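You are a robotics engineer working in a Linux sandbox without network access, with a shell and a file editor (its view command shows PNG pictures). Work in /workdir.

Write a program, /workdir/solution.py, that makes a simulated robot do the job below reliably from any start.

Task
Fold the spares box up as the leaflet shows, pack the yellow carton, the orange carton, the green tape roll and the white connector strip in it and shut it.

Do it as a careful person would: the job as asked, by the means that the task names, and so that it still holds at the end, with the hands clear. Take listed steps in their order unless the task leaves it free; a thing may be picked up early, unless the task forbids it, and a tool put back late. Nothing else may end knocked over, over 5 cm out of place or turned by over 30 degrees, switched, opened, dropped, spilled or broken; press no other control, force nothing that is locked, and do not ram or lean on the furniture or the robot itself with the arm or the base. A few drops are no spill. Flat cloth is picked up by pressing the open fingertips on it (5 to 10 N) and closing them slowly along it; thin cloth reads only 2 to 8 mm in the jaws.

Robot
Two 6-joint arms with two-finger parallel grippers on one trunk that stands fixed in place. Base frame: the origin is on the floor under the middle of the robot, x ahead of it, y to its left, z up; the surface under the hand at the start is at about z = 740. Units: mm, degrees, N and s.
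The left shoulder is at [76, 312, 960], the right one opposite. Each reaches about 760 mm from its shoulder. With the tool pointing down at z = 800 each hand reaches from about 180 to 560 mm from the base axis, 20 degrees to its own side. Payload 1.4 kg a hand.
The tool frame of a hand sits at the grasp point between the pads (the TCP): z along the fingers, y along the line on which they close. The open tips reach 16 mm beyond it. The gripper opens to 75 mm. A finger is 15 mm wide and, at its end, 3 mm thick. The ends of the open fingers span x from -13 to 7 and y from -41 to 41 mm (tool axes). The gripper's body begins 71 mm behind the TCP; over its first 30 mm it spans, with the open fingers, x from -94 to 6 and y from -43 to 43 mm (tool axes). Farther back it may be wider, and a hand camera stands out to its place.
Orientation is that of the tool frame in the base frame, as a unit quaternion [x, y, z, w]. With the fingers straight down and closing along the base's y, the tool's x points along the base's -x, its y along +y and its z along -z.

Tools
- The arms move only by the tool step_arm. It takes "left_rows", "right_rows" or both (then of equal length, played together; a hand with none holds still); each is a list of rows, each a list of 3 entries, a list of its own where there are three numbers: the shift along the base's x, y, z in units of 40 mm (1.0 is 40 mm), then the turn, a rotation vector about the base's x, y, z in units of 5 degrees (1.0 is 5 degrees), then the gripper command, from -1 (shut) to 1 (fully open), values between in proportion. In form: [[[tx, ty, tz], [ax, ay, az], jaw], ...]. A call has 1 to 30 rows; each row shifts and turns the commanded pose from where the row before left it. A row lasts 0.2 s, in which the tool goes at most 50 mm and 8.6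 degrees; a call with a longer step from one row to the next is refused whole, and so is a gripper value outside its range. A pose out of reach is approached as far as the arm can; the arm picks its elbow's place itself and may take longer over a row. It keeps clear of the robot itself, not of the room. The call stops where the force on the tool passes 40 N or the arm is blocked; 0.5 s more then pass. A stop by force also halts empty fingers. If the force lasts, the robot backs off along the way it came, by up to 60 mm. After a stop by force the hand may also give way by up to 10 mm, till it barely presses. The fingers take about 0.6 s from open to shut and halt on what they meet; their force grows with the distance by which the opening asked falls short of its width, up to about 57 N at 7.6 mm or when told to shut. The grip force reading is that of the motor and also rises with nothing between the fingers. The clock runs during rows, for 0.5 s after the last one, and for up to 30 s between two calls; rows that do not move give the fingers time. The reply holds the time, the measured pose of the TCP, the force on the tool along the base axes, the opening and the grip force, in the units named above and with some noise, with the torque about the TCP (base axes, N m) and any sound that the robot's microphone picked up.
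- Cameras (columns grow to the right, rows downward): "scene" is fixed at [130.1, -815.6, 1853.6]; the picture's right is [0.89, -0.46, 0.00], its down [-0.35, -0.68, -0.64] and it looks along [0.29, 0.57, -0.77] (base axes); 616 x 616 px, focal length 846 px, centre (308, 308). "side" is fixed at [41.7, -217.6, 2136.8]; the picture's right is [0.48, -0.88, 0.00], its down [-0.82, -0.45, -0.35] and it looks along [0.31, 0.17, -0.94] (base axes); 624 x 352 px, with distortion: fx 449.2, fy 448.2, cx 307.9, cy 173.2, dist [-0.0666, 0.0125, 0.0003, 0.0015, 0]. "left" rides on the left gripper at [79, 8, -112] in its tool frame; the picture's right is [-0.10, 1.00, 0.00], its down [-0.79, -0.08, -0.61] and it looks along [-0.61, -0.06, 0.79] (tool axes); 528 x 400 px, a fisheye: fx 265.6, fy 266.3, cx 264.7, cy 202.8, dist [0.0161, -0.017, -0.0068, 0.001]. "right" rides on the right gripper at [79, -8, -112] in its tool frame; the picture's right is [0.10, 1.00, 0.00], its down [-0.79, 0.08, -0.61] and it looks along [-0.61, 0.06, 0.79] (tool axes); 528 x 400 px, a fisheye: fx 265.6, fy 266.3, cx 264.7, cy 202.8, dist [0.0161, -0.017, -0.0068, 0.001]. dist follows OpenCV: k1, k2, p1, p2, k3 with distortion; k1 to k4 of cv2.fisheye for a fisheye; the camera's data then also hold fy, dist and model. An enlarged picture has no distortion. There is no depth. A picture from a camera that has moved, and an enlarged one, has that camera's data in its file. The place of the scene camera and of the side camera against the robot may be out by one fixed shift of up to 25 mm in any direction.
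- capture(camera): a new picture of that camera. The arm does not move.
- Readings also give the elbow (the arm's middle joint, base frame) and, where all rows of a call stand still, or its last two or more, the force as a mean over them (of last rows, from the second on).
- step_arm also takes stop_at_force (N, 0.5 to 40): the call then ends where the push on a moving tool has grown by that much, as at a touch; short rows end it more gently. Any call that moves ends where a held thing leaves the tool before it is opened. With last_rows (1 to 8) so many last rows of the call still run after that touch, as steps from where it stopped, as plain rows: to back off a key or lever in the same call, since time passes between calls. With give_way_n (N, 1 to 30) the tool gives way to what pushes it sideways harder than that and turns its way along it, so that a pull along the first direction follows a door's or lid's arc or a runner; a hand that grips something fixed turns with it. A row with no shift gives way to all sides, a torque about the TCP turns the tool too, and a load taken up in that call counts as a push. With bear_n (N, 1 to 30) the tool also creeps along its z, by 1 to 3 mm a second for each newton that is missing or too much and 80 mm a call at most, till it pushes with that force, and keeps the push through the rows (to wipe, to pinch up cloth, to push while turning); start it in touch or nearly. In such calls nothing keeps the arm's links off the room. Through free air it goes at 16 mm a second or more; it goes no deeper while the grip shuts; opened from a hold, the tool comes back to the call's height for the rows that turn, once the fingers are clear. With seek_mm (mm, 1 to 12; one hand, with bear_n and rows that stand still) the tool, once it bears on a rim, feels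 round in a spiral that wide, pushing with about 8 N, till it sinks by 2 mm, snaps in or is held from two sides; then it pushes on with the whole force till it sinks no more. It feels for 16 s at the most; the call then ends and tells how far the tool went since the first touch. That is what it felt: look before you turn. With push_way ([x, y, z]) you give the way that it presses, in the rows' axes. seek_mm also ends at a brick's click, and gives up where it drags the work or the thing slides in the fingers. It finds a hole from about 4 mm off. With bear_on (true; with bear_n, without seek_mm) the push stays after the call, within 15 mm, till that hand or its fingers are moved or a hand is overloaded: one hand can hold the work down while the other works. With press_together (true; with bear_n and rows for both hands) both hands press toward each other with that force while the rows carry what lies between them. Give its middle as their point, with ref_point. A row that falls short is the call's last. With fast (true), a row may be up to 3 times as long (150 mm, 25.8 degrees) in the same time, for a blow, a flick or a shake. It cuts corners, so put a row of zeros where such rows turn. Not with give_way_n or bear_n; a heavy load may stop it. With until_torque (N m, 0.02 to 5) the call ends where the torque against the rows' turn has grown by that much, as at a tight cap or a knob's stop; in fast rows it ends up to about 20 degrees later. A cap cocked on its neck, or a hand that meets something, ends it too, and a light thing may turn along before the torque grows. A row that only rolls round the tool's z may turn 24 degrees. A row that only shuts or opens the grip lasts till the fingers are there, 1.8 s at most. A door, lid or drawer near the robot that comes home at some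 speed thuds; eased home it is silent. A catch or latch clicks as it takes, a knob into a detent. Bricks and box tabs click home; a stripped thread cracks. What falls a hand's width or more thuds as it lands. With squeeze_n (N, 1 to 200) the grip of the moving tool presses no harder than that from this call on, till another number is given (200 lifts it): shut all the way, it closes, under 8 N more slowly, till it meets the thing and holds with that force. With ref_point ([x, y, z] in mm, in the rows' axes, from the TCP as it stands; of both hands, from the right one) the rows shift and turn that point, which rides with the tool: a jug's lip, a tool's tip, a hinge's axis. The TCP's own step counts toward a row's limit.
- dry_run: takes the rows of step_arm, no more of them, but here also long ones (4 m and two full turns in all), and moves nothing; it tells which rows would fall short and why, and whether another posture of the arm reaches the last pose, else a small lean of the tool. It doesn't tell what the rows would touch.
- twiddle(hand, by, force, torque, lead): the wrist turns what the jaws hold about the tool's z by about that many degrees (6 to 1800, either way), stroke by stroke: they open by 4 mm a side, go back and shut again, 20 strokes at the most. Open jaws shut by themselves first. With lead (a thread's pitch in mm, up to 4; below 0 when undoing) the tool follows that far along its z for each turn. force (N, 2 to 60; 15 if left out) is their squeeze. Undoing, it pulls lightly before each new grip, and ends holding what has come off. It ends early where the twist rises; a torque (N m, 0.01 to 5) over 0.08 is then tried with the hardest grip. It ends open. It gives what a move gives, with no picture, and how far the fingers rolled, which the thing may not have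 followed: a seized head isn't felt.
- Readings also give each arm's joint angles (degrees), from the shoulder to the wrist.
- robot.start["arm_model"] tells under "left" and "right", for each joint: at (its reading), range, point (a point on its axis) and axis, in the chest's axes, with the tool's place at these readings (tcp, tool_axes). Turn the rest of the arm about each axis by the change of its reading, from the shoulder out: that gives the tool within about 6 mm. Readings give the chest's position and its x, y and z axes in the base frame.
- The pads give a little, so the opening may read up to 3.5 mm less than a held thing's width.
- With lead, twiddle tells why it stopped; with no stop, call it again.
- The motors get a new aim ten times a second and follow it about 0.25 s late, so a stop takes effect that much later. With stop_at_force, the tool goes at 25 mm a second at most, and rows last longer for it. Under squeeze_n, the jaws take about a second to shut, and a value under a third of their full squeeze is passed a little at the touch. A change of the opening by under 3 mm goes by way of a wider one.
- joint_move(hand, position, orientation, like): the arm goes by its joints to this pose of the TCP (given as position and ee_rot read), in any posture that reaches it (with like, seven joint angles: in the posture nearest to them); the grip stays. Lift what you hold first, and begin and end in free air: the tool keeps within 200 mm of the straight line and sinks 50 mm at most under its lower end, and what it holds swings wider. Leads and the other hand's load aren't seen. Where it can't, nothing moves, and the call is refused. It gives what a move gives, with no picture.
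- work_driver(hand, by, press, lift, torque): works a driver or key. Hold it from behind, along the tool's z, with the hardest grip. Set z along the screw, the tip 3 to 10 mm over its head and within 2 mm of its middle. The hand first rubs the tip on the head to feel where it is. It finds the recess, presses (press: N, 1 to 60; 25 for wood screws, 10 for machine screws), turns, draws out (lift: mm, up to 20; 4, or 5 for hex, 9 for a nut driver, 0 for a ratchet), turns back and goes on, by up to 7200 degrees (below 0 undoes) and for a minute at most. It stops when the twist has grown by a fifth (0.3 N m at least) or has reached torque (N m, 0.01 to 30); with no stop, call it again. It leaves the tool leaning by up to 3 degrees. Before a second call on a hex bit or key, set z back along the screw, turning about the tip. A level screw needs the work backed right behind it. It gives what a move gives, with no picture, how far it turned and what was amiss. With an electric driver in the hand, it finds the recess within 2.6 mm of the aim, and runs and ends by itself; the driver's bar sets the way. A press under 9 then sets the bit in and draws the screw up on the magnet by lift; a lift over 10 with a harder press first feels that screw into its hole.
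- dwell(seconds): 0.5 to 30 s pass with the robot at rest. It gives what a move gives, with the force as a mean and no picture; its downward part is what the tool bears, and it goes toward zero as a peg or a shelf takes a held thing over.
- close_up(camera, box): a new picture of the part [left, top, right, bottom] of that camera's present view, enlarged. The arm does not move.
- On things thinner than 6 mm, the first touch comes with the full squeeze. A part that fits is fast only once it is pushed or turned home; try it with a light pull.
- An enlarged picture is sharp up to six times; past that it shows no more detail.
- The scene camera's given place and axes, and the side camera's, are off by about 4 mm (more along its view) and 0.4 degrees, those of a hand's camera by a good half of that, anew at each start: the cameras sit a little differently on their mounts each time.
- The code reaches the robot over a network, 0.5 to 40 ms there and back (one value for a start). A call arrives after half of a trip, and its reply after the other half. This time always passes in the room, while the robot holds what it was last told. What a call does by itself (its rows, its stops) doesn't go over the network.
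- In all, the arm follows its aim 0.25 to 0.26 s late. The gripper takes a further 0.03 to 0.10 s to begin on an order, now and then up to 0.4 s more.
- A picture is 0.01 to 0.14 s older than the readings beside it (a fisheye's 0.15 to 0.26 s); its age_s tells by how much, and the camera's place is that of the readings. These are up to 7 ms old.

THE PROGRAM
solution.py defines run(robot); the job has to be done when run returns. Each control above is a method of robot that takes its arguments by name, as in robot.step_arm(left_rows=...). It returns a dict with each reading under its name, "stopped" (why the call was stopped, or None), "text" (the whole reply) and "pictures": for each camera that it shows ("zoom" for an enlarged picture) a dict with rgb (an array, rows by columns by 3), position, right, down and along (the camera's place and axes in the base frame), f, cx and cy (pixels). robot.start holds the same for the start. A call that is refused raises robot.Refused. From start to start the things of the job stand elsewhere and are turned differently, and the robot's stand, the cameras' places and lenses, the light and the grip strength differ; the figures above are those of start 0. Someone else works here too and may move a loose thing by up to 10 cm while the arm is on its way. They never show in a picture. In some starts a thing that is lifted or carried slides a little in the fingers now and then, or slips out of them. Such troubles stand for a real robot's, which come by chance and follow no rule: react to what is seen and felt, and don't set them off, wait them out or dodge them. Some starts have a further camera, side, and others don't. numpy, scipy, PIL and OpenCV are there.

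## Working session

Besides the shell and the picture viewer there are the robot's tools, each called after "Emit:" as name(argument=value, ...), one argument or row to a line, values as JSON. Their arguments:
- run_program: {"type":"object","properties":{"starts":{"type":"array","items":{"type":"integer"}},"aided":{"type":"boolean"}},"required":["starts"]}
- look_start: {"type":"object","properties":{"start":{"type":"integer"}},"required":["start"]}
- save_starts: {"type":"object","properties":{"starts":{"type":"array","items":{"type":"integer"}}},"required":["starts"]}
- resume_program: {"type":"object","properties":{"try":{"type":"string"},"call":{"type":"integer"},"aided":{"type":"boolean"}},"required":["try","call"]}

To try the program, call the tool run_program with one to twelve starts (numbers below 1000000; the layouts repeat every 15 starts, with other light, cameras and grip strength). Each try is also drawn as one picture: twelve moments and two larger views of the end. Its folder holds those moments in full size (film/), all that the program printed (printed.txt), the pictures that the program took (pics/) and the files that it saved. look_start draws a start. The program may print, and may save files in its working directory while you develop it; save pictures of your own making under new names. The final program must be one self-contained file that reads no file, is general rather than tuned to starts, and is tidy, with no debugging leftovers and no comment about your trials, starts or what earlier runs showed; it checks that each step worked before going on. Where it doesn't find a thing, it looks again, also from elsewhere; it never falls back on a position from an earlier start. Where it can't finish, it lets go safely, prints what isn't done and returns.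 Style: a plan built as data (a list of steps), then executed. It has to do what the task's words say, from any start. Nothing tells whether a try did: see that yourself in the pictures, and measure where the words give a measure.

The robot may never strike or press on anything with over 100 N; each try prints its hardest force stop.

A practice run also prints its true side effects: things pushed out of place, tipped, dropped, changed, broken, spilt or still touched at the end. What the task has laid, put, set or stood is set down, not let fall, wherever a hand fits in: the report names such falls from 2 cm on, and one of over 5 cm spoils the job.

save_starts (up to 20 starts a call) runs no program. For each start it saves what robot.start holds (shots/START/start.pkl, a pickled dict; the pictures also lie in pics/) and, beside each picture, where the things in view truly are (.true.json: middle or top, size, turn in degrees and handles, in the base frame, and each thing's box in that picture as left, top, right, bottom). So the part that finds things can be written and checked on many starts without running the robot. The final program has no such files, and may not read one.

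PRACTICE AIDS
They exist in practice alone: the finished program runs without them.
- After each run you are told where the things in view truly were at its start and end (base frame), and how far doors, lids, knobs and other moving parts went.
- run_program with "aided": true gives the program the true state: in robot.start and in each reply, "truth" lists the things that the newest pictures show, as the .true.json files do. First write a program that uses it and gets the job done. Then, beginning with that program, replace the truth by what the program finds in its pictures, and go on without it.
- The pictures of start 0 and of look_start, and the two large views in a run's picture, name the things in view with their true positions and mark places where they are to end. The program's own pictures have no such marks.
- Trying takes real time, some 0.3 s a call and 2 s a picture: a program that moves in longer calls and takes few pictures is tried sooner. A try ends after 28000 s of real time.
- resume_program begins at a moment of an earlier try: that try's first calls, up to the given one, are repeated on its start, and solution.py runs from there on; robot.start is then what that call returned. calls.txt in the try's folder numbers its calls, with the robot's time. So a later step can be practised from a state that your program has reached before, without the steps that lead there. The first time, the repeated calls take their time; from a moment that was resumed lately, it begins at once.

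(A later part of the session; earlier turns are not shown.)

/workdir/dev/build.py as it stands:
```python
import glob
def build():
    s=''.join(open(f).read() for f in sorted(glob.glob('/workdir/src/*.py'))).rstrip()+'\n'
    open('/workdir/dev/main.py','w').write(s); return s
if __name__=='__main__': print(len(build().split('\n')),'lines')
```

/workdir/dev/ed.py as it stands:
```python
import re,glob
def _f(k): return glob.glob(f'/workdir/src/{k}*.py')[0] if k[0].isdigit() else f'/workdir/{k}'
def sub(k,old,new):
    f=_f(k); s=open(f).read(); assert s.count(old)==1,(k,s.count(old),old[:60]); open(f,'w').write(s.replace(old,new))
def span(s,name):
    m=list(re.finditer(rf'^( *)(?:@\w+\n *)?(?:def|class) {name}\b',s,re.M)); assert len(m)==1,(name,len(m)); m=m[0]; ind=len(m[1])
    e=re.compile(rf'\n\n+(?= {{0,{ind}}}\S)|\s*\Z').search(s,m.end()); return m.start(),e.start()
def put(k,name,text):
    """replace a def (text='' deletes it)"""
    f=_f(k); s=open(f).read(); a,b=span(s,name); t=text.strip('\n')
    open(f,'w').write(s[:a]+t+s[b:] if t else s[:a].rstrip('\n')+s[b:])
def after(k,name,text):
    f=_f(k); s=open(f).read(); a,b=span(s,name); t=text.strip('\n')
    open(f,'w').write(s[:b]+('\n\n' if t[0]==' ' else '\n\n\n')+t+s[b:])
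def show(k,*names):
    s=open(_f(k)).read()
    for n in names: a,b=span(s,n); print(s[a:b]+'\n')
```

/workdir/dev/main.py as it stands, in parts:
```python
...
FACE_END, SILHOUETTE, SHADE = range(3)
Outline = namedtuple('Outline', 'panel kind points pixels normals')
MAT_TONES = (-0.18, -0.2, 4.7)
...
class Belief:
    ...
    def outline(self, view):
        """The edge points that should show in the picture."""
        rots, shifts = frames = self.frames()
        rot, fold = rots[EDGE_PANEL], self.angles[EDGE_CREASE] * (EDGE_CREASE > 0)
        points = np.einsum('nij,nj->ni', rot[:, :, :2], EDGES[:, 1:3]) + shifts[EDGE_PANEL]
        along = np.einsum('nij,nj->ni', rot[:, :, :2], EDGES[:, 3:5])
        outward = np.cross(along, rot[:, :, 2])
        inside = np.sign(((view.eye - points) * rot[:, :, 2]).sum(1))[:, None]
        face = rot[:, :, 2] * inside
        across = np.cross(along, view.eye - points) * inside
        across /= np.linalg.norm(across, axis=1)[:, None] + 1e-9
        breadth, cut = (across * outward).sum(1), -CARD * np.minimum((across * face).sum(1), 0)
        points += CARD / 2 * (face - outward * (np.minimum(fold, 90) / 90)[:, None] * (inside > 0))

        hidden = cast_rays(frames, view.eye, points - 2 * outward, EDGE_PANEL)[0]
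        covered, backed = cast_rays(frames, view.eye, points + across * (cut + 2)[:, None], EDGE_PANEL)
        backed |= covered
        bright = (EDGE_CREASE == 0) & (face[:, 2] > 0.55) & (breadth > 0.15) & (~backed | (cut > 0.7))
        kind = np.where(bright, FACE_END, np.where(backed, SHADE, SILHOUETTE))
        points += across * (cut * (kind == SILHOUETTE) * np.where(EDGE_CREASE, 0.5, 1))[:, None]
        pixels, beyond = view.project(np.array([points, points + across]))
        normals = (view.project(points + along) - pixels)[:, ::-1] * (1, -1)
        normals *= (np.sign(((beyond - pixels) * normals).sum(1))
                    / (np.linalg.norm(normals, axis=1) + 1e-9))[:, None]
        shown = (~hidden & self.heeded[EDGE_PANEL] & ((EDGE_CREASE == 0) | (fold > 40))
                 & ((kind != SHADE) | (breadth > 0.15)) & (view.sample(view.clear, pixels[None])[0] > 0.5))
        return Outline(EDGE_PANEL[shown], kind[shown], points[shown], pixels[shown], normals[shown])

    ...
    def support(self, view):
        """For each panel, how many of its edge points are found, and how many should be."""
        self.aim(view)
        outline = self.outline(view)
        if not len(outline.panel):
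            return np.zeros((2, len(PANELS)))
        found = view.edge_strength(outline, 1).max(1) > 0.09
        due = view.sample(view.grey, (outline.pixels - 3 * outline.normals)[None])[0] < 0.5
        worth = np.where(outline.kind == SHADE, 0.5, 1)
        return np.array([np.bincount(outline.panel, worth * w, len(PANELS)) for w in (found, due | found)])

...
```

```bash
cd /workdir; cat src/70_folds* src/80_steps*
```

```text
# ---------------------------------------------------------------- ways to fold

SIDES = ['left side', 'right side']
EARS = ['left front ear', 'right front ear', 'left back ear', 'right back ear']
WINGS = ['left lid wing', 'right lid wing']
FRONT = ['front wall', 'wall top', 'inner wall', *EARS[:2]]
LID = ['back wall', 'lid', 'lid flap', *WINGS]
SIZE = {'left side': 48, 'right side': 48, 'left lid wing': 40.5, 'right lid wing': 40.5,
        'lid flap': 39, 'inner wall': 45.3, 'front wall': 56}
PRESS = 19
CREEP = 12  # seconds for which a fold is held so that it sets
TOP = 135


def springs_back_to(angle):
    return 0.62 * angle - 4


class Site:
    """Frame on the table under a crease: x outward across it, y along it, z up."""

    def __init__(self, name, facing, along=0, lean=0):
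        panel = PANELS[name]
        self.axes = rz(atan(*panel.outward[::-1]))
        self.origin = np.array([*panel.crease, 0]) + self.axes[:, 1] * along
        self.facing, self.lean = facing, lean

    def pose(self, out, up, tilt, gap, shift=0, press=0, at=0):
        """The hand with its jaws across the crease and its top leaning outward by tilt.

        The point (out, up) lies on the line of the fingertips, shift outward of their middle;
        the hand presses down on the point of that line that lies at outward of their middle.
        """
        rot = self.axes @ ry(tilt) @ rx(self.lean) @ rz(-90 * self.facing) @ DOWN
        tip = self.origin + self.axes @ [out, 0, up] - rot[:, 1] * self.facing * shift
        return Pose(tip, rot, gap, -press * UP, np.array([0, at * self.facing, 0.0]))

    def pinning(self, pin, roll, gap, press=PRESS, up=2):
        """The inner fingertip stands so far inside the crease and the hand rolls inward on it."""
        return self.pose(-pin, up, -roll, gap, -gap / 2, press, -gap / 2)

    def swung(self, pose, angle):
        """The pose folded up about the crease."""
        rot, pivot = turn(-self.axes[:, 1] * angle), self.origin + UP * CARD / 2
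        return pose._replace(tip=pivot + rot @ (pose.tip - pivot), rot=rot @ pose.rot)


def lift_edge(site, size, angle, roll):
    """Pinch a low panel between its edge and its crease and roll it up.

    The outer fingertip stays on the table until the inner one has slid to the crease.
    """
    span = size * cos(angle)

    def beyond(out, up, tilt, gap=JAW_OPEN, press=0):
        return site.pose(span + out, up, tilt, gap, gap / 2, press)

    clear = 5 + angle / 10
    gaps = np.arange(span + 3, JAW_OPEN - 2.5, 3.2)[::-1]
    slide = [beyond(np.interp(gap, (62 - angle / 2, JAW_OPEN), (-4, clear)), -1, atan(CARD, gap),
                    gap, 13) for gap in gaps]
    pinch = [beyond(-4, -1, tilt, span + 1, press) for tilt, press in ((3, 15), (2, 17), (0.5, PRESS))]
    pinch += [site.pinning(0, part, span - 2, PRESS * min(1, 1.4 - part / 80))
              for part in (2, 5, 8, *range(12, roll, 5), roll)]
    opening = [site.pinning(0, min(roll, part), gap, 6) for part, gap in
               zip(np.linspace(roll, 36, 5), np.linspace(span - 2, size + 14, 5))]
    return [Leg([beyond(clear, 16 + size * sin(angle), 4), beyond(clear, 4, 4)], {}, SETTLE),
            Leg([beyond(clear, -1, 3.5), beyond(clear, -1, 2.5, press=13)] + slide,
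                {'speed': 12, **FULL}),
            Leg([pose._replace(gap=span - 12) for pose in pinch], {'squeeze_n': 16}, CREEP / 2),
            Leg(opening + [site.pinning(1, min(roll, 36), size + 14, 0, 8), site.pinning(22, min(roll, 36) * 0.8, size + 14, 0, 45)])]


def face_grip(site, size, angle, tilt):
    """Legs that take a raised panel flat between the pads, and the poses of that grip."""
    depth = min((size * sin(angle) - 2 - 13 * sin(abs(site.lean))) / cos(tilt), size - 15)
    skew = depth * cos(angle + tilt) / sin(angle + tilt)
    clear = np.interp(angle, (15, 60), (5, 18))

    def at(fold, lean, gap, deeper=0, shift=0, press=0):
        return site.pose(size * cos(fold) - (depth + deeper) * sin(lean),
                         size * sin(fold) + CARD / 2 - (depth + deeper) * cos(lean),
                         lean, gap, shift, press)

    def gripping(fold, gap=0, press=0, drawn=False):
        return at(fold, 90 - fold, gap, -depth - 14 if drawn else 0, 0, press)

    wide = skew + clear + 18
    shut = [at(angle, tilt, gap, 1, max(skew / 2, gap / 2 - clear * gap / wide))
            for gap in [*np.linspace(wide, 0, 6), 0, 0]]
    return [Leg([at(angle, tilt, wide, deeper, wide / 2 - clear) for deeper in (-depth - 16, -depth - 6)],
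                {}, SETTLE),
            Leg(shut + [gripping(90 - tilt)], {'speed': 40, **FULL})], gripping


def bend_over(site, size, angle, tilt, roll):
    """Grip a raised panel and bend it past upright."""
    legs, gripping = face_grip(site, size, angle, tilt)
    rest = max(angle, springs_back_to(90 + roll)) + 8
    return legs + [
        Leg([gripping(fold, press=5) for fold in np.linspace(90 - tilt, 90 + roll, 10)[1:]],
            {'speed': 40}, CREEP),
        Leg([gripping(fold, press=2) for fold in np.linspace(90 + roll, rest, 6)]
            + [gripping(rest, gap) for gap in (5, 10, 20, 40)] + [gripping(rest, 40, drawn=True)])]


def press_over(site, size, angle, fold, slope):
    """Bear down on a steep panel's edge with a slanting face of the shut fingers and lay it over."""
    upright, corner = (np.interp(abs(site.facing), (1, 1.5, 2), values) for values in ((82, 53, 45), (3, 8, 10)))
    rest = springs_back_to(fold)

    def at(bend, press=0, above=0):
        slant = min(slope, 180 - bend)
        pose = site.pose(size * cos(bend) + 15 * cos(slant) + corner + above / 3,
                         size * sin(bend) - 15 * sin(slant) + CARD + above, slope - upright, 0, 0, press)
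        return pose._replace(force=pose.force - site.axes[:, 0] * press / 5)

    return [Leg([at(angle, 0, above) for above in (35, 12)], {'speed': 70}, SETTLE),
            Leg([at(bend, np.interp(bend, (90, 125), (0, 5))) for bend in np.linspace(angle, fold, 12)],
                {'speed': 30, **FULL}, CREEP),
            Leg([at(bend) for bend in np.linspace(fold, rest, 5)] + [at(rest, 0, 35)], {'speed': 60})]


def raise_ways(belief, name, fold):
    """Ways to bring a side, wing, flap or wall further toward the given fold."""
    size, angle, ways = SIZE[name], belief.angle(name), []
    spread = 18 if 'wing' in name or 'wall' in name else 45
    carried = [other for other in PANELS if _hangs_on(other, name)]

    def offer(reached, cost, legs, held=False):
        if springs_back_to(reached) > angle + 4 or reached >= fold:
            ways.append(Way(3 * min(reached, fold) - cost - abs(along) / 10, legs, carried,
                            {name: springs_back_to(reached)}, held=held))

    for facing, along in itertools.product((1, -1), (0, spread, -spread)):
        for roll in (26, 32, 40, 48, 56) if angle < 45 else ():
            offer(angle + roll, 0, lift_edge(Site(name, facing, along), size, max(angle, 0), roll))
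        tilts = {min(limit, max(0, slope - angle)) for slope in (52, 65, 85) for limit in (8, 50)}
        rolls = {min(roll, fold - 90) for roll in (5, 25, 45, 62)}
        for lean in (0, 22, -22) if fold > 90 else ():
            site = Site(name, facing, along, lean)
            for tilt, roll in itertools.product(tilts, rolls):
                if angle < 50 and angle + tilt > 51 and size * sin(angle) > 8 + abs(lean) / 3:
                    offer(90 + roll, (abs(lean) - tilt) / 2, bend_over(site, size, angle, tilt, roll))
    for facing, along, lean, slope in itertools.product((2, 1.5, -1.5, 1, -1), (0, spread, -spread), (0, 22, -22),
                                                        (30, 42) if angle > 46 else ()):
        site = Site(name, facing, along, lean)
        offer(fold, abs(lean) + slope - 30, press_over(site, size, angle, fold, slope), True)
    return ways


def ear_ways(belief, name):
    """Ways to take an ear between the pads and turn it about its crease."""
    panel, ways = PANELS[name], []
    side, angle = panel.parent, belief.angle(name)
    upward = np.array([np.sign(panel.crease[0]), 0, 0])
    outward = np.array([*panel.outward, 0.0])

    def at(fold, lean, gap, height=24, skew=0):
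        angles = belief.angles
        angles[[NUMBER[side], NUMBER[name]]] = lean, fold
        rots, shifts = panel_frames((0, 0, 0), angles)
        rot, shift = rots[NUMBER[name]], shifts[NUMBER[name]] - TABLE * UP
        point = (np.array([PANELS[side].crease[0], panel.crease[1], 0]) + upward * height
                 + outward * (32 + 8 * facing))
        axes = np.array([outward * facing, np.cross(outward * facing, upward), -upward]).T
        return Pose(rot @ point + shift, rot @ turn(crease_axis(panel) * skew) @ axes, gap)

    rest = springs_back_to(TOP)
    for facing, skew, lean in itertools.product((1, -1), (0, 25), (82, 92)):
        first = angle + skew
        shut = [at(angle + skew * part, lean, 40 * (1 - part), 24, skew * (1 - part))
                for part in (0.25, 0.5, 0.75, 1, 1, 1)]
        ways.append(Way(-skew / 5 - lean / 2, [
            Leg([at(angle, lean, 40, height, skew) for height in (62, 24)], {'speed': 60}),
            Leg(shut + [at(fold, 88, 0) for fold in np.linspace(first, (first + TOP) / 2, 6)], FULL),
            Leg([at(fold, 88, 0) for fold in np.linspace((first + TOP) / 2, TOP + 4, 6)], {}, CREEP),
            Leg([at(fold, 88, 0) for fold in np.linspace(TOP, rest + 12, 5)]
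                + [at(rest + 5, 86, gap) for gap in (8, 16, 30, 40)] + [at(rest + 5, lean, 40, 66)])],
            [name, side], {name: rest}, {side: belief.angle(side)}, True))
    return ways


def front_wall_ways(belief, name):
    """Ways to grip the inner wall and swing the front wall up by it."""
    start, angle, ways = belief.angle(name), belief.bend('inner wall'), []
    for facing, tilt, bend in itertools.product((1, -1), (50, 40, 30), (40, 25, 10)):
        wall = Site(name, facing)
        legs, gripping = face_grip(Site('inner wall', facing), SIZE['inner wall'], angle, tilt)
        legs = [leg._replace(poses=[wall.swung(pose, start) for pose in leg.poses]) for leg in legs]
        ways.append(Way(tilt + bend / 2, legs + [
            Leg([wall.swung(gripping(inner)._replace(force=-3 * wall.axes[:, 0] - UP), fold)
                 for fold, inner in np.linspace((start, 90 - tilt), (92, bend), 12)], {'most': 8}, CREEP),
            Leg([wall.swung(gripping(inner), fold) for fold, inner in np.linspace((92, bend), (58, 32), 5)]
                + [wall.swung(gripping(32, *values), 58) for values in ((5,), (15,), (40,), (40, 0, True))])],
            FRONT, {name: 52, 'inner wall': 30}, held=True))
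    return ways


def wall_top_ways(belief, name):
    """Ways to break the wall top's first crease while the pads hold its second one flat."""
    wall, ways = belief.angle('front wall'), []
    for facing, roll in itertools.product((1, -1), (55, 48, 40)):
        site = Site('front wall', facing, 18 * facing)

        def at(fold, roll, gap, shift=0, radius=46, above=0, press=0):
            return site.pose(radius * cos(fold) - above * sin(roll),
                             radius * sin(fold) + CARD / 2 + above * cos(roll), -roll, gap, shift, press)

        grip = [at(wall + (78 - wall) * part, -12, 50 * (1 - part), -14 * (1 - part))
                for part in (0, 0.2, 0.4, 0.6, 0.8, 1, 1, 1)]
        bend = [at(fold, part, 0, 0, 47.5, press=3)
                for fold, part in zip(np.linspace(78, 60, 10), np.linspace(-12, roll, 10))]
        back = [at(60, part, 0, 0, 48) for part in np.linspace(roll, 24, 4)]
        ways.append(Way(roll, [
            Leg([at(wall, -5, 50, -14, above=72), at(wall, -5, 50, -14, above=62)], {}, SETTLE),
            Leg(grip, {'speed': 50, **FULL}),
            Leg(bend[:5], {'most': 14}),
            Leg(bend[5:], {'most': 14}, CREEP),
            Leg(back + [at(60, 24, gap, 0, 48, above) for gap, above in ((6, 0), (16, 3), (40, 12), (40, 66))])],
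            FRONT, {name: 24}, {'front wall': wall, 'wall top': 37}, True))
    return ways


def inner_wall_ways(belief, name):
    """Ways to press the inner wall down over the ears, pinch it upright and push its tabs home.

    The pinch leans inward, which lifts the tabs as they slide over the base. For the last push
    the hand leans along the wall, so that the edge of its body bears on the wall top.
    """
    wall, start, ways = belief.angle(name), belief.bend('inner wall'), []
    for facing, lean in itertools.product((1, -1), (8, 18, 0)):
        site = Site(name, facing, 55 * facing)

        def at(out, up, gap=68, press=0, tilt=lean):
            return site.pose(out, up, tilt, gap, -gap / 2, press, -gap / 2)

        def on_face(fold, bend, above=0):
            out, up = (48.5 * f(fold) + 7 * f(fold + 0.7 * bend) + 36 * f(fold + bend)
                       + (CARD / 2 + above) * f(fold + bend - 90) for f in (cos, sin))
            return at(out, up + CARD / 2)

        def astride(aside, up, press):
            pose = Site(name, facing, 55 * facing, aside * facing).pose(-3.5, up, 0, 4, 0, press)
            return pose._replace(lever=PALM)

        push = [on_face(*angles) for angles in np.linspace((wall, start), (72, start + 8), 4)]
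        over = [at(*values) for values in ((-23, 74, 68, 0), (-28, 68, 68, 1), (-31, 62, 68, 1), (-33, 56, 68, 2),
                                           (-34, 50, 68, 2), (-34, 44, 62, 3), (-33, 38, 54, 3), (-32, 32, 44, 3),
                                           (-29, 26, 34, 3))]
        ways.append(Way(-abs(lean - 8), [
            Leg([on_face(wall, start, above) for above in (40, 12)], {'speed': 60}, SETTLE),
            Leg(push + [pose for pose in over if pose.tip[2] < push[-1].tip[2]],
                {'speed': 40, 'most': 8, **FULL}, within=14),
            Leg([at(-27, 20, 33, 3, -4), at(-23, 14, 32, 3, -13)]),
            Leg([at(out, 13, gap, 5, -13) for out, gap in ((-18, 24), (-13, 16), (-8, 8), (-8, 4), (-8, 4))],
                {'squeeze_n': 40}),
            Leg([astride(0, 12, 2)], {'squeeze_n': 9}),
            Leg([astride(15, 10, 0), astride(26, 13, 8), astride(26, 13, 17)]),
            Leg([astride(26, 13, 25)], {'jolts': 1}, 4),
            Leg([astride(20, 13, 0)] + [site.pose(-3.5, up, 0, gap) for up, gap in ((18, 16), (25, 40), (70, 40))],
                FULL)],
            FRONT + SIDES + ['base'], {name: 89.5, 'inner wall': 92},
            {'wall top': 87, **dict.fromkeys(SIDES + EARS[:2], 89)}, True))
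    return ways


def wall_grips():
    """Pairs of legs with which the helping hand takes hold of a finished wall and leaves it."""
    for facing, side in itertools.product((1, -1), (1, -1)):
        for site, out in ((Site('front wall', facing, 40 * side), -3.5),
                          (Site('right side' if side > 0 else 'left side', facing, -25 * side, 22 * side), 0)):
            def leg(*values):
                poses = [site.pose(out, 29, 0, gap, 0, press) for _, gap, press in values]
                return Leg([drawn_back(pose, drawn) for pose, (drawn, _, _) in zip(poses, values)],
                           {'speed': 60, **FULL}, 0, True)

            yield (leg((55, 34, 0), (0, 34, 0), (0, 18, 0), *[(0, 0, 0)] * 3, (0, 0, 6)),
                   leg((0, 0, 0), (0, 18, 0), (0, 34, 0), (55, 34, 0)))


def back_wall_ways(belief, name):
    """Ways to swing the lid up by a wing, so that its creases are broken and it stays off the table."""
    start, ways = (belief.angle('back wall'), belief.angle(name)), []
    for side, facing, lean, lift in itertools.product((1, -1), (1, -1), (48, 36, 12), (72, 62, 55)):
        if facing != side and lean > 12:
            continue
        angle, wing = belief.angle(WINGS[side > 0]), Site(WINGS[side > 0], facing, -10 * side, -lean * side)

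        def at(fold, bend, gap=0, drawn=0):
            pose = drawn_back(wing.pose(18 * cos(angle), 18 * sin(angle) + CARD / 2, 90 - angle, gap), drawn)
            return Site('back wall', 1).swung(Site('lid', 1).swung(pose, bend), fold)

        bent, rest = (lift - 26, 28), (springs_back_to(lift) - 12, 12)
        legs = [Leg([at(*start, 30, drawn) for drawn in (75, 55)], {}, SETTLE),
                Leg([at(*start, gap) for gap in (30, 20, 10, 0, 0, 0)], {'speed': 60, **FULL}),
                Leg([at(*angles) for angles in np.linspace(start, (lift, 0), 7)], {'most': 5}, CREEP),
                Leg([at(*angles) for angles in np.linspace((lift, 0), bent, 4)], {'most': 5}, CREEP / 2),
                Leg([at(*angles) for angles in np.linspace(bent, rest, 4)]
                    + [at(*rest, gap) for gap in (6, 18, 30)] + [at(*rest, 30, 70)], {'speed': 70})]
        ways += [Way(lift - lean / 5, [grip, *legs, leave], LID + FRONT + SIDES, {name: 17, 'back wall': 12})
                 for grip, leave in wall_grips()]
    return ways


def lid_ways(belief, name):
    """Ways to push the lid over from behind while the helping hand holds the box and tucks the flap.

    The push begins at the lid's crease and only ever slides away from it, so that the back wall
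    is upright when the wings go in. The lower finger then backs the box up against the tuck.
    """
    wall, lid, ways = belief.angle('back wall'), belief.angle(name), []
    for facing, front_facing, tilt in itertools.product((1, -1), (1, -1), (54, 47, 40)):
        hinge, front = Site('back wall', facing), Site('front wall', front_facing)

        def at(fold, bend, reach, gap=0, above=0, press=0):
            above += (153 - reach) * math.tan(np.clip(98 - tilt - fold - bend, 0, 50) * RAD)
            out, up = (48.2 * f(fold) + reach * f(fold + bend) + (2 + above) * f(fold + bend - 90)
                       for f in (cos, sin))
            return hinge.pose(out, max(up + CARD / 2, 6), tilt, gap, -gap / 2, press, -gap / 2)

        def run(first, last, count):
            return [at(*values) for values in np.linspace(first, last, count)]

        def on_top(out, up, lean=32, gap=0, press=0):
            return front.pose(out, up, lean, gap, 0, press)

        def tuck(rise, flap):
            return front.pose(153.3 * cos(rise) + 26 * cos(flap - rise) - 161.6,
                              153.3 * sin(rise) - 26 * sin(flap - rise) + 49.6, 44 - rise, 40, 20, 0, 20)

        under, leaning = at(wall, lid, 125, above=10), np.multiply((0.56, 0.44), 123 - tilt)
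        wide, narrow = ((gap * cos(tilt) / cos(rise), gap) for rise, gap in ((28, 74), (0, 42 / sin(tilt))))
        ways.append(Way(tilt / 2, [
            Leg([on_top(-3.5, 100), on_top(-3.5, 60)], {}, SETTLE, True),
            Leg([on_top(-3.5, 53), on_top(-3.5, 52, press=12)], {'speed': 15}, 0, True),
            Leg([under._replace(tip=under.tip + step) for step in ((0, 50, 80), (0, 50, 0), 0)]),
            Leg(run((wall, lid, 125), (*leaning, 115), 5) + [at(*leaning, 6)], {'speed': 70}),
            Leg(run((*leaning, 6), (92, 20, 6), 6), {'speed': 30, 'most': 5}, CREEP),
            Leg(run((91, 25, 16, 0), (91, 45, 30, 50), 3), {'speed': 30, 'most': 5}),
            Leg(run((91, 50, 34, 60), (90, 62, *wide), 4), {'speed': 25, 'most': 6}),
            Leg([at(90, 62, *wide)]),
            Leg([on_top(-3.5, 52), on_top(-3.5, 62), on_top(50, 75), on_top(60, 130, 20, 40),
                 on_top(20, 165, 5, 40)], {}, 0, True, {'back wall': 89, 'lid': 62}),
            Leg([tuck(40, 50), tuck(33, 50)], {'speed': 50}, SETTLE, True),
            Leg([tuck(*values) for values in ((28, 62), (27, 80), (26, 96), (24, 112), (21, 122), (15, 122),
                                              (9, 116))], {'speed': 30, 'most': 5}, 0, True),
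            Leg([at(90, 81, *narrow), at(90, 82, *narrow, press=4)], {'speed': 40}),
            Leg([tuck(12, 60), on_top(-5, 90, 25, 40), on_top(-16, 90, -3, 22)], {'speed': 50}, 0, True),
            Leg([on_top(-16, 52, -3, 22), on_top(-16, 51, -3, 22, 5)], {'speed': 25}, 2 * CREEP, True),
            Leg([at(90, 88, *narrow), drawn_back(at(90, 88, *narrow), 70)], {'speed': 40}),
            Leg([on_top(-16, 52, -3, 22), on_top(-16, 110, -3, 22)], {'speed': 40}, 0, True)],
            LID + FRONT, {name: 93}, {'back wall': 88, 'lid flap': 85, **dict.fromkeys(WINGS + EARS[2:], 90)}))
    return ways


def slide_ways(belief, goal):
    """Ways to slide the box to a place by a standing side."""
    start, ways = belief.place, []
    step = np.r_[(rz(-start[2]) @ (goal - start))[:2], goal[2] - start[2]]

    def along_the_way(pose, part=1.0):
        pose = placed(pose, step * part)
        return pose._replace(tip=pose.tip - TABLE * UP)

    for name, facing, along in itertools.product(('left side', 'right side'), (1, -1), (0, 35, -35)):
        angle, site = belief.angle(name), Site(name, facing, along)
        for lean in (max(angle, 75), 90) if angle > 55 else ():
            def at(radius, gap):
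                return site.pose(radius * cos(lean), radius * sin(lean) + 1.4, 90 - lean, gap)
            ways.append(Way(20 - abs(along) / 10 - abs(lean - angle) / 3, [
                Leg([at(64, 44), at(24, 44)], {'speed': 60}),
                Leg([at(24, gap) for gap in (30, 20, 10, 0, 0, 0)]
                    + [along_the_way(at(25, 0), part) for part in np.linspace(0, 1, 8)],
                    {'speed': 70, 'spin': 20, **FULL}),
                Leg([along_the_way(at(*values)) for values in ((25, 10), (25, 44), (64, 44))])],
                [name], moves={name: angle}))
    return ways



# ---------------------------------------------------------------- the steps

def fold(cell, names, least, ways_for):
    """Work on the panels until each is seen to stay at the least angle or more."""
    for done in itertools.count():
        due = [name for name in names if cell.belief.bend(name) < least]
        if not due:
            return
        if done == 5 * len(names):
            raise Failed(f'the {due[0]} does not stay folded')
        cell.perform([way for name in due for way in ways_for(cell.belief, name)])


def pack(cell):
    """Set the spares down in the box, first bringing nearer those that no hand can take there."""
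    hand, place = 'left', cell.belief.place
    cell.park()
    for _ in range(5 * len(SPARES)):
        if len(cell.spares(place)) < len(SPARES):
            find_again(cell, hand, place)
        if not cell.loose:
            return
        carry = best_carry(cell, True) or best_carry(cell, False)
        if not carry:
            raise Failed(f'no hand can take the {next(iter(cell.loose))}')
        grip, goal, into_box = carry
        hand, place = grip.hand, cell.loose[grip.name]
        if pick_up(cell, grip):
            try:
                set_down(cell, grip, goal, into_box)
            except Failed:
                cell.forget_spare(grip.name)
                if holds(cell.arms[hand], grip):
                    set_down(cell, grip, place, False)
                    raise
            place = cell.belief.place if into_box else goal
    raise Failed('the spares do not stay in the hand')


def recover(cell):
    """Let go of everything and take both hands away."""
    for hand in sorted(SIDE, key=lambda hand: hand == cell.holder):
        with contextlib.suppress(Failed):
            cell.arms[hand].withdraw()
    cell.holder = None


Step = namedtuple('Step', 'task action arguments', defaults=((),))
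PLAN = [
    Step('find the blank and the spares', Cell.survey),
    Step('fold both sides up', fold, (SIDES, 79, partial(raise_ways, fold=150))),
    Step('turn the four ears in', fold, (EARS, 68, ear_ways)),
    Step('lift the edge of the inner wall', fold, (['inner wall'], 17, partial(raise_ways, fold=48))),
    Step('raise the front wall', fold, (['front wall'], 35, front_wall_ways)),
    Step('bend the wall top over', fold, (['inner wall'], 46, wall_top_ways)),
    Step('roll the inner wall in until its tabs hold', fold, (['front wall'], 84, inner_wall_ways)),
    Step('fold the lid wings up', fold, (WINGS, 84, partial(raise_ways, fold=160))),
    Step('fold the lid flap up', fold, (['lid flap'], 52, partial(raise_ways, fold=105))),
    Step('pack the four spares', pack),
    Step('raise the back wall and the lid', fold, (['lid'], 18, back_wall_ways)),
    Step('shut the lid with its wings and its flap inside', fold, (['lid'], 174, lid_ways)),
    Step('take the hands away', Cell.park),
]


def attempt(cell, step, tries=3):
    """Do a step, starting anew after a mishap. Gives what went wrong if it stays undone."""
    for again in range(tries):
        try:
            if again and cell.table:
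                cell.reassess()
            return step.action(cell, *step.arguments)
        except (Failed, cell.robot.Refused) as mishap:
            reason = str(mishap)
            recover(cell)
    return reason


def run(robot):
    cell = Cell(robot)
    for number, step in enumerate(PLAN):
        reason = attempt(cell, step)
        if reason:
            print(f'Stopped because {reason}. Not done:', '; '.join(left.task for left in PLAN[number:]))
            return
    print('The box is folded, packed and shut.')
```

```bash
cd /workdir; ls -d runs/10*; ls runs/102*; cat runs/102*/printed.txt | tail -40; cat dev/wrap.py
```

```text
runs/100_start0
runs/101_start0
runs/102_start0
calls.txt
ck.pkl
film
film.png
log.pkl
pics
printed.txt
solution.py
v0395_l.jpg
v0409_l.jpg
v0411_l.jpg
v0421_l.jpg
v0427_l.jpg
v0436_l.jpg
v0438_l.jpg
v0447_l.jpg
v0449_l.jpg
v0458_l.jpg
v0460_l.jpg
v0469_l.jpg
v0471_l.jpg
v0480_l.jpg
v0482_l.jpg
v0491_l.jpg
v0493_l.jpg
v0502_l.jpg
v0504_l.jpg
v0513_l.jpg
[l rlw m168] 407   l g43/0N(-4,1,3) rlw0 | g36/12N(-8,2,1) rlw62 | g54/0N(0,-2,-2) rlw34
409 seen 396,-183,17 /396,-181,17 t0 rlw=32/34 [135.5 163.5]
[l rlw m404] 419   l g2/36N(-7,-1,-1) rlw68 | g2/37N(-5,0,-5) rlw136 | g40/0N(0,1,-3) rlw81
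421 seen 398,-187,17 /401,-185,17 t0 rlw=79/81 [156.5 228.5]
[l rlw m480 held] 434   l g0/44N(5,1,1) rlw157 | g0/44N(-2,3,-8) rlw94
436 seen 398,-184,17 /402,-182,17 t0 rlw=73/94 [147.  170.5]
[l rlw m480 held] 445   l g0/44N(7,2,0) rlw160 | g0/44N(-2,3,-7) rlw95
447 seen 397,-183,17 /402,-182,17 t0 rlw=73/95 [143. 167.]
[l rlw m480 held] 456   l g0/43N(5,3,-2) rlw169 | g0/44N(-1,3,-7) rlw102
458 seen 398,-184,17 /402,-182,17 t0 rlw=72/102 [160. 189.]
[l rlw m480 held] 467   l g0/40N(4,5,-1) rlw169 | g0/40N(-3,2,-7) rlw102
469 seen 398,-183,17 /402,-182,17 t0 rlw=72/102 [159.5 182.5]
[l rlw m480 held] 478   l g0/44N(2,5,-2) rlw172 | g0/44N(-3,1,-7) rlw104
480 seen 399,-183,17 /403,-182,17 t0 rlw=72/104 [160. 180.]
[l rlw m480 held] 489   l g0/42N(2,6,-2) rlw172 | g0/42N(-2,2,-7) rlw104
491 seen 398,-183,17 /403,-181,17 t0 rlw=73/104 [145.5 170. ]
[l rlw m480 held] 500   l g0/40N(2,4,-2) rlw172 | g0/40N(-3,2,-7) rlw104
502 seen 399,-183,17 /403,-181,17 t0 rlw=72/104 [158.  181.5]
[l rlw m480 held] 511   l g0/40N(1,4,-2) rlw172 | g0/40N(-2,1,-7) rlw104
513 seen 399,-183,17 /403,-181,17 t0 rlw=72/104 [162.5 181.5]

FAILED at 513 the left lid wing does not stay folded
import sys,pickle,os,time
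sys.path.insert(0,'/workdir/dev')
import main
from main import *
np.set_printoptions(precision=1,suppress=True,linewidth=200)
LOG=[]; CK={}; TR={}; FRESH={}
short=lambda n:''.join(w[0] for w in n.split())
def note(r):
    if 'truth' in r:
        FRESH.clear(); FRESH.update({t['name'].replace('spares box ',''):t for t in r['truth']}); TR.update(FRESH)
_call=Cell.call
def call(s,name,**k):
    F0=getattr(s,'F',None); r=_call(s,name,**k); s.n=getattr(s,'n',0)+1; note(r); s.last=r if name!='capture' and name!='close_up' else None; s.last and s.last.pop('pictures',0); s.F={h:np.array(r[h+'_force']) for h in SIDE} if 'left_force' in r else F0
    if name in('capture','close_up'): s.lastpic=r['pictures'].get(k['camera'])
    else:
        x=[l for l in r['text'].split('\n') if not l.startswith(('left_','right_','chest','time')) and 'joints allow' not in l and 'stops so far' not in l and 'stopped in' not in l]
        if x or r['stopped']: print('   !!',s.n,(r['stopped'] or '').replace('stopped in ','').replace(' hand)',')').split(';')[0].split('(the read')[0].replace('the force on the tool passed its limit at','force')[:70],x or '',*((F0[s.holder],s.F[s.holder]) if s.holder and r['stopped'] else ()))
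    return r
Cell.call=call
def draw(rgb,B,v,S=1):
    im=cv2.resize(rgb[...,::-1],None,fx=S,fy=S,interpolation=cv2.INTER_CUBIC); B.aim(v); o=B.outline(v)
    if len(o.panel):
        f=v.edge_strength(o,1).max(1)>.09
        for p,k in zip(o.pixels,f): cv2.circle(im,tuple(int(x) for x in ((p+.5)*S-.5)*16),20,(255,255,0) if k else (0,0,255),-1,cv2.LINE_AA,4)
    return im
_pic=Cell.picture
def picture(s,h):
    v=_pic(s,h); v.n=s.n; v.pic=s.lastpic; del s.lastpic
    if not MOCK: LOG.append(dict(n=s.n,pic=dict(v.pic,rgb=cv2.imencode('.png',v.pic['rgb'])[1]),hand=h,motors=v.motors,way=v.way,belief=pickle.dumps(s.belief),truth=dict(FRESH)))
    return v
Cell.picture=picture
_upd=Belief.update; MOCK=[]
def update(s,v,loose=()):
    if MOCK: return True
    ok=_upd(s,v,loose); LOG and LOG[-1].update(loose=loose)
    if hasattr(v,'n'):
        cv2.imwrite(f'v{v.n:04d}_{v.hand[0]}.jpg',draw(v.pic['rgb'],s,v)); s.sup=s.support(v).sum(1)
        if not ok: print('   NOFIT',v.n,s.sup)
    return ok
Belief.update=update
def ckpt(c,tag=''):
    r=c.robot; c.robot=None; CK[c.n]=pickle.dumps((c,TR)); c.robot=r; print('CK',c.n,tag) if not MOCK else print('|'+tag[5:]+'|',end=' ')
def begin(robot,run=None,n=None):
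    if run:
        import glob; old=pickle.load(open(glob.glob(f'/workdir/runs/{run}*/ck.pkl')[0],'rb')); CK.update({k:v for k,v in old.items() if k<=n}); c,t=pickle.loads(old[n]); TR.update(t); c.robot=robot; c.belief.heeded=np.ones(15,bool); [setattr(a,'goal',a.goal._replace(lever=np.zeros(3))) for a in c.arms.values()]
    else: c=Cell(robot); c.n=0
    robot.cell=c; note(robot.start); return c
def end(): pickle.dump(CK,open('ck.pkl','wb')); pickle.dump(LOG,open('log.pkl','wb'))
def state(c,t='',names=None):
    B=c.belief; b=FRESH.get('spares box')
    print(c.n,t,'%d,%d,%d'%tuple(B.place.round()),'/%d,%d,%d t%d'%(*b['centre'][:2],b['yaw'],b['tilt']) if b else '',' '.join('%s=%d/%s'%(short(n),round(B.angle(n)),'%d'%round(FRESH[n]['now']) if n in FRESH else '?') for n in (names or PANELS) if names or abs(B.angle(n))>3 or abs(FRESH.get(n,{}).get('now',0))>3),getattr(B,'sup',''))
def shot(c,tag,P=None,rad=170,cam='scene'):
    if MOCK: return
    import mot
    if cam in SIDE:
        v=_pic(c,cam); del c.lastpic; c.belief.aim(v); q=v.project(P); k=rad*266/length(P-v.eye)
        try: r=c.call('close_up',camera=cam,box=[int(x) for x in np.clip([q[0]-k,q[1]-k,q[0]+k,q[1]+k],0,[528,400]*2)]); cv2.imwrite(f'v{c.n:04d}_s{tag}.jpg',r['pictures']['zoom']['rgb'][...,::-1])
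        except c.robot.Refused: print('no view',q)
        return
    p=c.fixed[cam]; P=np.r_[c.belief.place[:2],770] if P is None else P
    r=c.call('close_up',camera=cam,box=[int(x) for x in mot.zbox(p,P,rad)]); cv2.imwrite(f'v{c.n:04d}_s{tag}.jpg',r['pictures']['zoom']['rgb'][...,::-1])
def load(run):
    L=pickle.load(open(f'/workdir/runs/{run}/log.pkl','rb'))
    for l in L: l['pic']['rgb']=cv2.imdecode(l['pic']['rgb'],1)
    return L
VERB=[0]
_follow=Cell.follow
def follow(s,h,legs,place):
    out=[]
    def spy():
      for leg in legs:
        yield leg
        a=s.arms[OTHER[h] if leg.helping else h]; d=(a.pose().tip-a.goal.tip)@rz(place[2]); gf=s.last[a.hand+'_gripper_force'] if s.last else 0
        if VERB[0]>1 and not MOCK:
            seen={}
            for cam in VERB[1:] or ['scene']: shot(s,cam[:2],np.r_[place[:2],790]+rz(place[2])[:,1]*AT[0],VERB[0],cam); seen.update(FRESH)
            FRESH.update(seen)
        if leg.pause!=SETTLE and (VERB[0] or leg.pause): out.append('g%.0f%s%s'%(a.gap,'/%.0fN'%gf if VERB[0] else '','(%d,%d,%d)'%tuple(d.round())+('F%d,%d,%d'%tuple((a.goal.force@rz(place[2])).round()) if 'most' in leg.options else '') if VERB[0] else '')+''.join(' %s%.0f'%(short(n),FRESH[n]['now']) for n in getattr(s,'watch',[]) if n in FRESH)+(' T%d'%FRESH['spares box']['tilt'] if FRESH.get('spares box',{}).get('tilt',0)>2 else ''))
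    try: _follow(s,h,spy(),place)
    finally: MOCK or print(s.n,' ',h[0],' | '.join(out),end='\n' if VERB[0] else ' ')
Cell.follow=follow; AT=[0]
_co=Cell._carry_out
def co(s,ch,goal=None):
    s.watch=list(ch.way.folds); s.watch=LID[:3] if 'lid' in s.watch else FRONT+SIDES if len(s.watch)==2 and 'wall top' in ch.way.moves else FRONT[:3] if set(FRONT[:3])&set(s.watch) else s.watch
    print('[%s %s m%.0f%s]'%(ch.hand[0],short(next(iter(ch.way.folds))) if goal is None else 'slide %d,%d,%d'%tuple(goal),ch.way.merit,' held' if ch.hold else ''),end=' '); return _co(s,ch,goal)
Cell._carry_out=co
_insp=Cell.inspect
def inspect(s,h,*loose): _insp(s,h,*loose); MOCK or state(s,'seen',s.watch or ['lid'])
Cell.inspect=inspect
_look=Cell.look
Cell.look=lambda s,*a,**k:bool(MOCK) or _look(s,*a,**k)
def fmt(p): return ','.join('%d'%x for x in np.round(p))
def tp(n): return fmt([*TR[n]['centre'][:2],TR[n]['yaw']])+' z%d t%d'%(TR[n]['centre'][2],TR[n].get('tilt',0)) if n in FRESH else '?'
_pu=main.pick_up
def pu(c,g):
    print('[%s pick %s t%d l%d s%d]'%(g.hand[0],g.name[:5],*g[2:]),end=' '); r=_pu(c,g); MOCK or print(c.n,r,'gap',c.arms[g.hand].gap,fmt(c.loose.get(g.name,[0]*3)),'/',tp(g.name),end=' '); return r
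main.pick_up=pu
_sd=main.set_down
def sd(c,g,goal,box):
    print('->','box' if box else 'table',fmt(goal),end=' '); _sd(c,g,goal,box)
    if MOCK: SIM[g.name]=(np.array(goal,float),box)
    else: print(c.n,fmt(c.belief.place*box+rz(c.belief.place[2]*box)@goal),'/',tp(g.name))
main.set_down=sd; SIM={}
_rec=main.recover
def rec(c):
    print('\nFAILED at',c.n,sys.exc_info()[1])
    if STOP or MOCK: raise StopIteration
    _rec(c)
main.recover=rec; STOP=[]
def go(robot,run=None,n=None,last=99,verb={},first=None):
    c=begin(robot,run,n); t=time.time()
    if not run: c.fixed={k:{a:b for a,b in v.items()} for k,v in robot.start['pictures'].items() if k in('scene','side')}; c.step=0
    if first is not None: c.step=first
    try:
        for k in range(c.step,min(last+1,len(PLAN))):
            VERB[:]=verb.get(k,[0]); r=attempt(c,PLAN[k]); c.step=k+1
            if r: print('UNDONE',k,r); break
            if k==0 and not MOCK: state(c,'survey',['lid']); print({n[0]:fmt(p) for n,p in c.loose.items()})
            ckpt(c,'step %d'%k+(' %.0fs'%(time.time()-t) if MOCK else '')); t=time.time()
    except StopIteration: pass
    finally: end()
    return c
def sync(c,sp=1.5):
    if MOCK: return
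    for n in list(PANELS)[1:]:
        if n in FRESH: c.belief._reset(6+NUMBER[n],FRESH[n]['now'],sp)
def cheat():
    def look(s,h,loose=(),astray=0):
        v=s.picture(h); sync(s); LOG and LOG[-1].update(all=dict(TR)); s.belief.update(v); LOG and LOG[-1].update(loose=loose); return True
    Cell.look=look
def why(c,hand,way,place):
    fr=panel_frames(place,c.belief.angles); out=[]; now={}
    for leg in way.legs:
        h=OTHER[hand] if leg.helping else hand
        for p in ([leg.poses[0]] if h not in now else [])+[leg.poses[-1]]:
            p=placed(p,place); q,m=inverse(h,p.tip,p.rot); b=now[h]=arm_balls(h,q,p.gap); body=b[b[:,3]>6]; o=np.array([n not in way.touches for n in PANELS])
            pc=np.where(o,panel_clearance(fr,b[b[:,2]>758]),99); lim=np.minimum(q-JOINT_LOW,JOINT_HIGH-q)
            d={('q%d'%(lim.argmin()+1) if lim.min()==m else 'far'):m,'shelf':shelf_clearance(b),'obst':c.room_round(b,c.loose),'edge':c.table.margin(b[b[:,2]<749])-3,'table':(body[:,2]-body[:,3]).min()-740,short(list(PANELS)[pc.argmin()]):pc.min()}
            if len(now)>1: d['arms']=clearance(*now.values())
            k=min(d,key=d.get); out.append('%s:%s%d'%(h[0],k+'=',d[k]))
    return ' '.join(out)

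EACH={}
_work=Arm.work
def work(a,*p,**k):
    try: _work(a,*p,**k)
    finally:
        c=a.cell
        if EACH and not MOCK and getattr(c,'watch',0):
            place=c.belief.place; gf=c.last[a.hand+'_gripper_force'] if c.last else 0; d=(a.pose().tip-a.goal.tip)@rz(place[2]); EACH['k']=EACH.get('k',0)+1
            if EACH['k']>0 and EACH['k']%EACH.get('every',1)==0:
                shot(c,'e',np.r_[place[:2],790]+rz(place[2])[:,1]*AT[0],110,EACH['cam'])
                g=(a.goal.tip+a.goal.rot@a.goal.lever-np.r_[place[:2],740])@rz(place[2])
                print(c.n,'@%s'%fmt(g[1:]),'g%.0f/%.0f'%(a.gap,gf),'d'+fmt(d),'F'+fmt(a.goal.force@rz(place[2])),' '.join('%s%.0f'%(short(n),FRESH[n]['now']) for n in c.watch if n in FRESH))
Arm.work=work

_rs=Arm.restart
def rs(a,gap):
    if hasattr(a,'aim') and not MOCK and a.cell.holder!=a.hand and abs(a.aim-a.motors).max()>2.5: print('      lag',a.hand[0],fmt(a.aim-a.motors),'mm',fmt(forward(a.hand,a.aim).tip-forward(a.hand,a.motors).tip),'q',fmt(a.motors),'g%.0f/%.0f'%(a.gap,gap))
    _rs(a,gap)
Arm.restart=rs
```

```bash
cd /workdir/dev; PERT=0 python3 vt.py 102:436:480; ls /workdir/runs/000_vt
```

```text
102 436 True [147.  170.5] [-4.5 -1.9 -0.4] [('rlw', 73, 93.8, 15, 15)]
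102 480 True [160. 180.] [-4.2 -1.4 -0.1] [('rlw', 72, 103.6, 32, 32)]
2 sd [0.2 0.3 0.1] found [147.7 153.5] part [86.3 86.8 87.5] angle sd 5.3 time 0.5
v102_436.jpg
v102_480.jpg
```

```bash
cd /workdir/dev; python3 - <<'EOF'
import cv2,numpy as np
a=[cv2.resize(cv2.imread(f'/workdir/runs/000_vt/v102_{n}.jpg'),None,fx=1.4,fy=1.4,interpolation=cv2.INTER_CUBIC) for n in (436,480)]
cv2.imwrite('a.png',np.hstack(a))
EOF
```

```text
(no output)
```

View /workdir/dev/a.png

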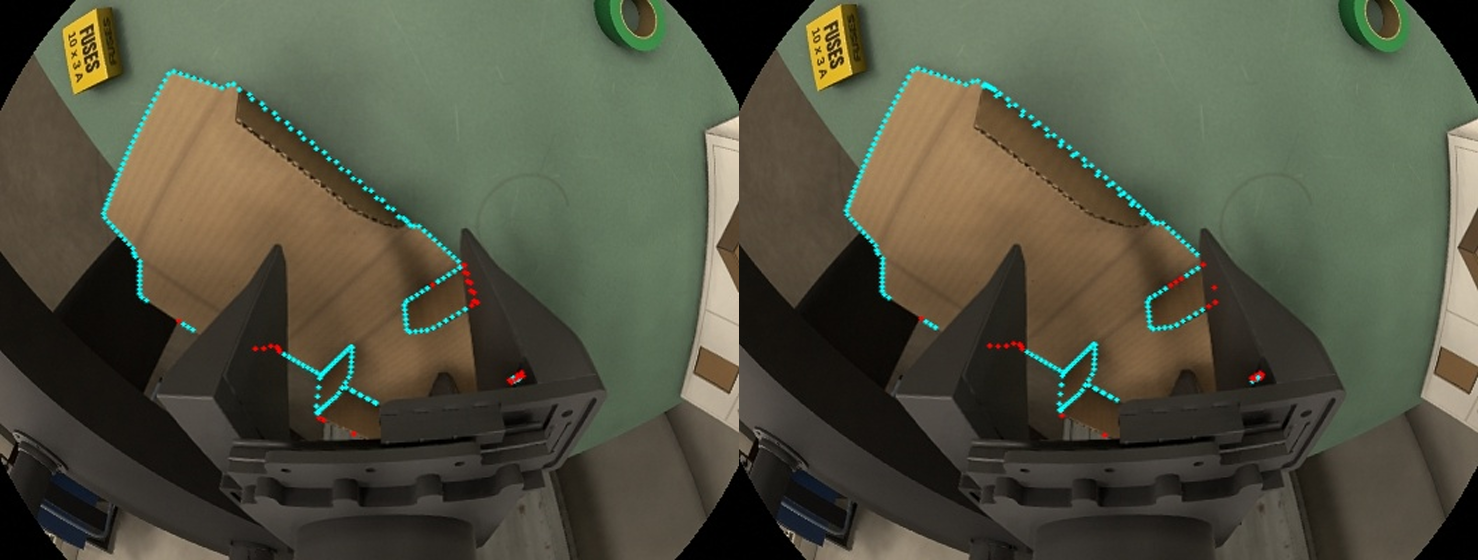

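```bash
cd /workdir/dev; export OMP_NUM_THREADS=1 OPENBLAS_NUM_THREADS=1; (PERT=0 python3 vt.py 085 096 | cut -c1-150 | tail -22); python3 - <<'EOF'
from ed import *
sub('40',"Outline = namedtuple('Outline', 'panel kind points pixels normals')","Outline = namedtuple('Outline', 'panel kind worth points pixels normals')")
sub('40',"""        return Outline(EDGE_PANEL[shown], kind[shown], points[shown], pixels[shown], normals[shown])""",
"""        worth = np.where(kind == SHADE, 0.5, 1) * np.where(EDGE_CREASE, 1, np.interp(breadth, (0.08, 0.2), (0, 1)))
        return Outline(*(values[shown] for values in (EDGE_PANEL, kind, worth, points, pixels, normals)))""")
sub('40',"""        worth = np.where(outline.kind == SHADE, 0.5, 1)
        return np.array([np.bincount(outline.panel, worth * w, len(PANELS)) for w in (found, due | found)])""",
"""        return np.array([np.bincount(outline.panel, outline.worth * counted, len(PANELS))
                         for counted in (found, due | found)])""")
EOF
echo; PERT=0 python3 vt.py 085 096 102 | cut -c1-150| tail -30
```

```text
085 4 False [ 0. 20.] [-489.  187.  -19.] []
085 7 False [  0. 109.] [-489.  187.  -19.] []
085 9 False [ 0. 43.] [-489.  187.  -19.] []
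085 11 False [ 0. 14.] [-489.  187.  -19.] []
085 13 False [ 0.  56.5] [-489.  187.  -19.] []
085 16 False [0. 0.] [-489.  187.  -19.] []
085 19 False [  0. 145.] [-489.  187.  -19.] []
085 21 False [ 0. 72.] [-489.  187.  -19.] []
085 23 False [0. 0.] [-489.  187.  -19.] []
085 25 False [ 0. 86.] [-489.  187.  -19.] []
085 43 True [231.5 269. ] [-4.4  2.2  0.6] [('ls', 7, 14.1, 63, 66)]
085 59 True [228.  263.5] [-4.2  2.6  0.9] [('ls', 21, 25.3, 57, 61)]
085 247 True [238.5 255.5] [-4.1  2.6  0.2] [('iw', 4, 10.4, 45, 45)]
085 315 True [203.5 242.5] [-6.   4.2 -0.5] [('iw', 22, 17.4, 27, 28)]
085 378 True [102.5 204.5] [-2.   1.1  0.7] [('fw', 57, 56.3, 28, 40), ('iw', 36, 21.5, 12, 23)]
085 418 False [ 14. 209.] [32.   6.7  7.3] [('fw', 90, 56.4, 0, 59), ('iw', 102, 21.6, 0, 0)]
096 328 True [229.  280.5] [-4.7  2.1 -0.3] [('fw', 55, 51.7, 46, 55), ('iw', 30, 33.1, 27, 32)]
096 348 True [193.5 221.5] [-5.6  3.8 -0.3] [('iw', 18, 9.1, 19, 27)]
77 sd [163.5  62.1   6.5] found [  0. 181.] part [ 0.  69.4 83.6] angle sd 15.4 time 0.3

085 4 False [ 0. 20.] [-489.  187.  -19.] []
085 7 False [  0. 109.] [-489.  187.  -19.] []
085 9 False [ 0. 43.] [-489.  187.  -19.] []
085 11 False [ 0. 14.] [-489.  187.  -19.] []
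085 13 False [ 0.  56.5] [-489.  187.  -19.] []
085 16 False [0. 0.] [-489.  187.  -19.] []
085 19 False [  0. 145.] [-489.  187.  -19.] []
085 21 False [ 0. 72.] [-489.  187.  -19.] []
085 23 False [0. 0.] [-489.  187.  -19.] []
085 25 False [ 0. 86.] [-489.  187.  -19.] []
085 43 True [231.5 269. ] [-4.4  2.2  0.6] [('ls', 7, 14.1, 63, 66)]
085 59 True [228.  263.5] [-4.2  2.6  0.9] [('ls', 21, 25.3, 57, 61)]
085 103 True [159.9 190.9] [-4.5  1.3 -0.9] [('ls', 72, 71.9, 1, 2)]
085 247 True [238.5 255.5] [-4.1  2.6  0.2] [('iw', 4, 10.4, 45, 45)]
085 315 True [203.5 242.5] [-6.   4.2 -0.5] [('iw', 22, 17.4, 27, 28)]
085 378 True [102.5 204.5] [-2.   1.1  0.7] [('fw', 57, 56.3, 28, 40), ('iw', 36, 21.5, 12, 23)]
085 418 False [ 14. 179.] [32.   6.7  7.3] [('fw', 90, 56.4, 0, 59), ('iw', 102, 21.6, 0, 0)]
096 328 True [207.4 256.6] [-4.7  2.1 -0.3] [('fw', 55, 51.7, 44, 53), ('iw', 30, 33.1, 26, 30)]
096 348 True [175.1 201.8] [-5.6  3.8 -0.3] [('iw', 18, 9.1, 19, 27)]
97 sd [147.9  56.5   5.9] found [  0.  159.9] part [ 0.  72.7 84.7] angle sd 13.5 time 0.3
```

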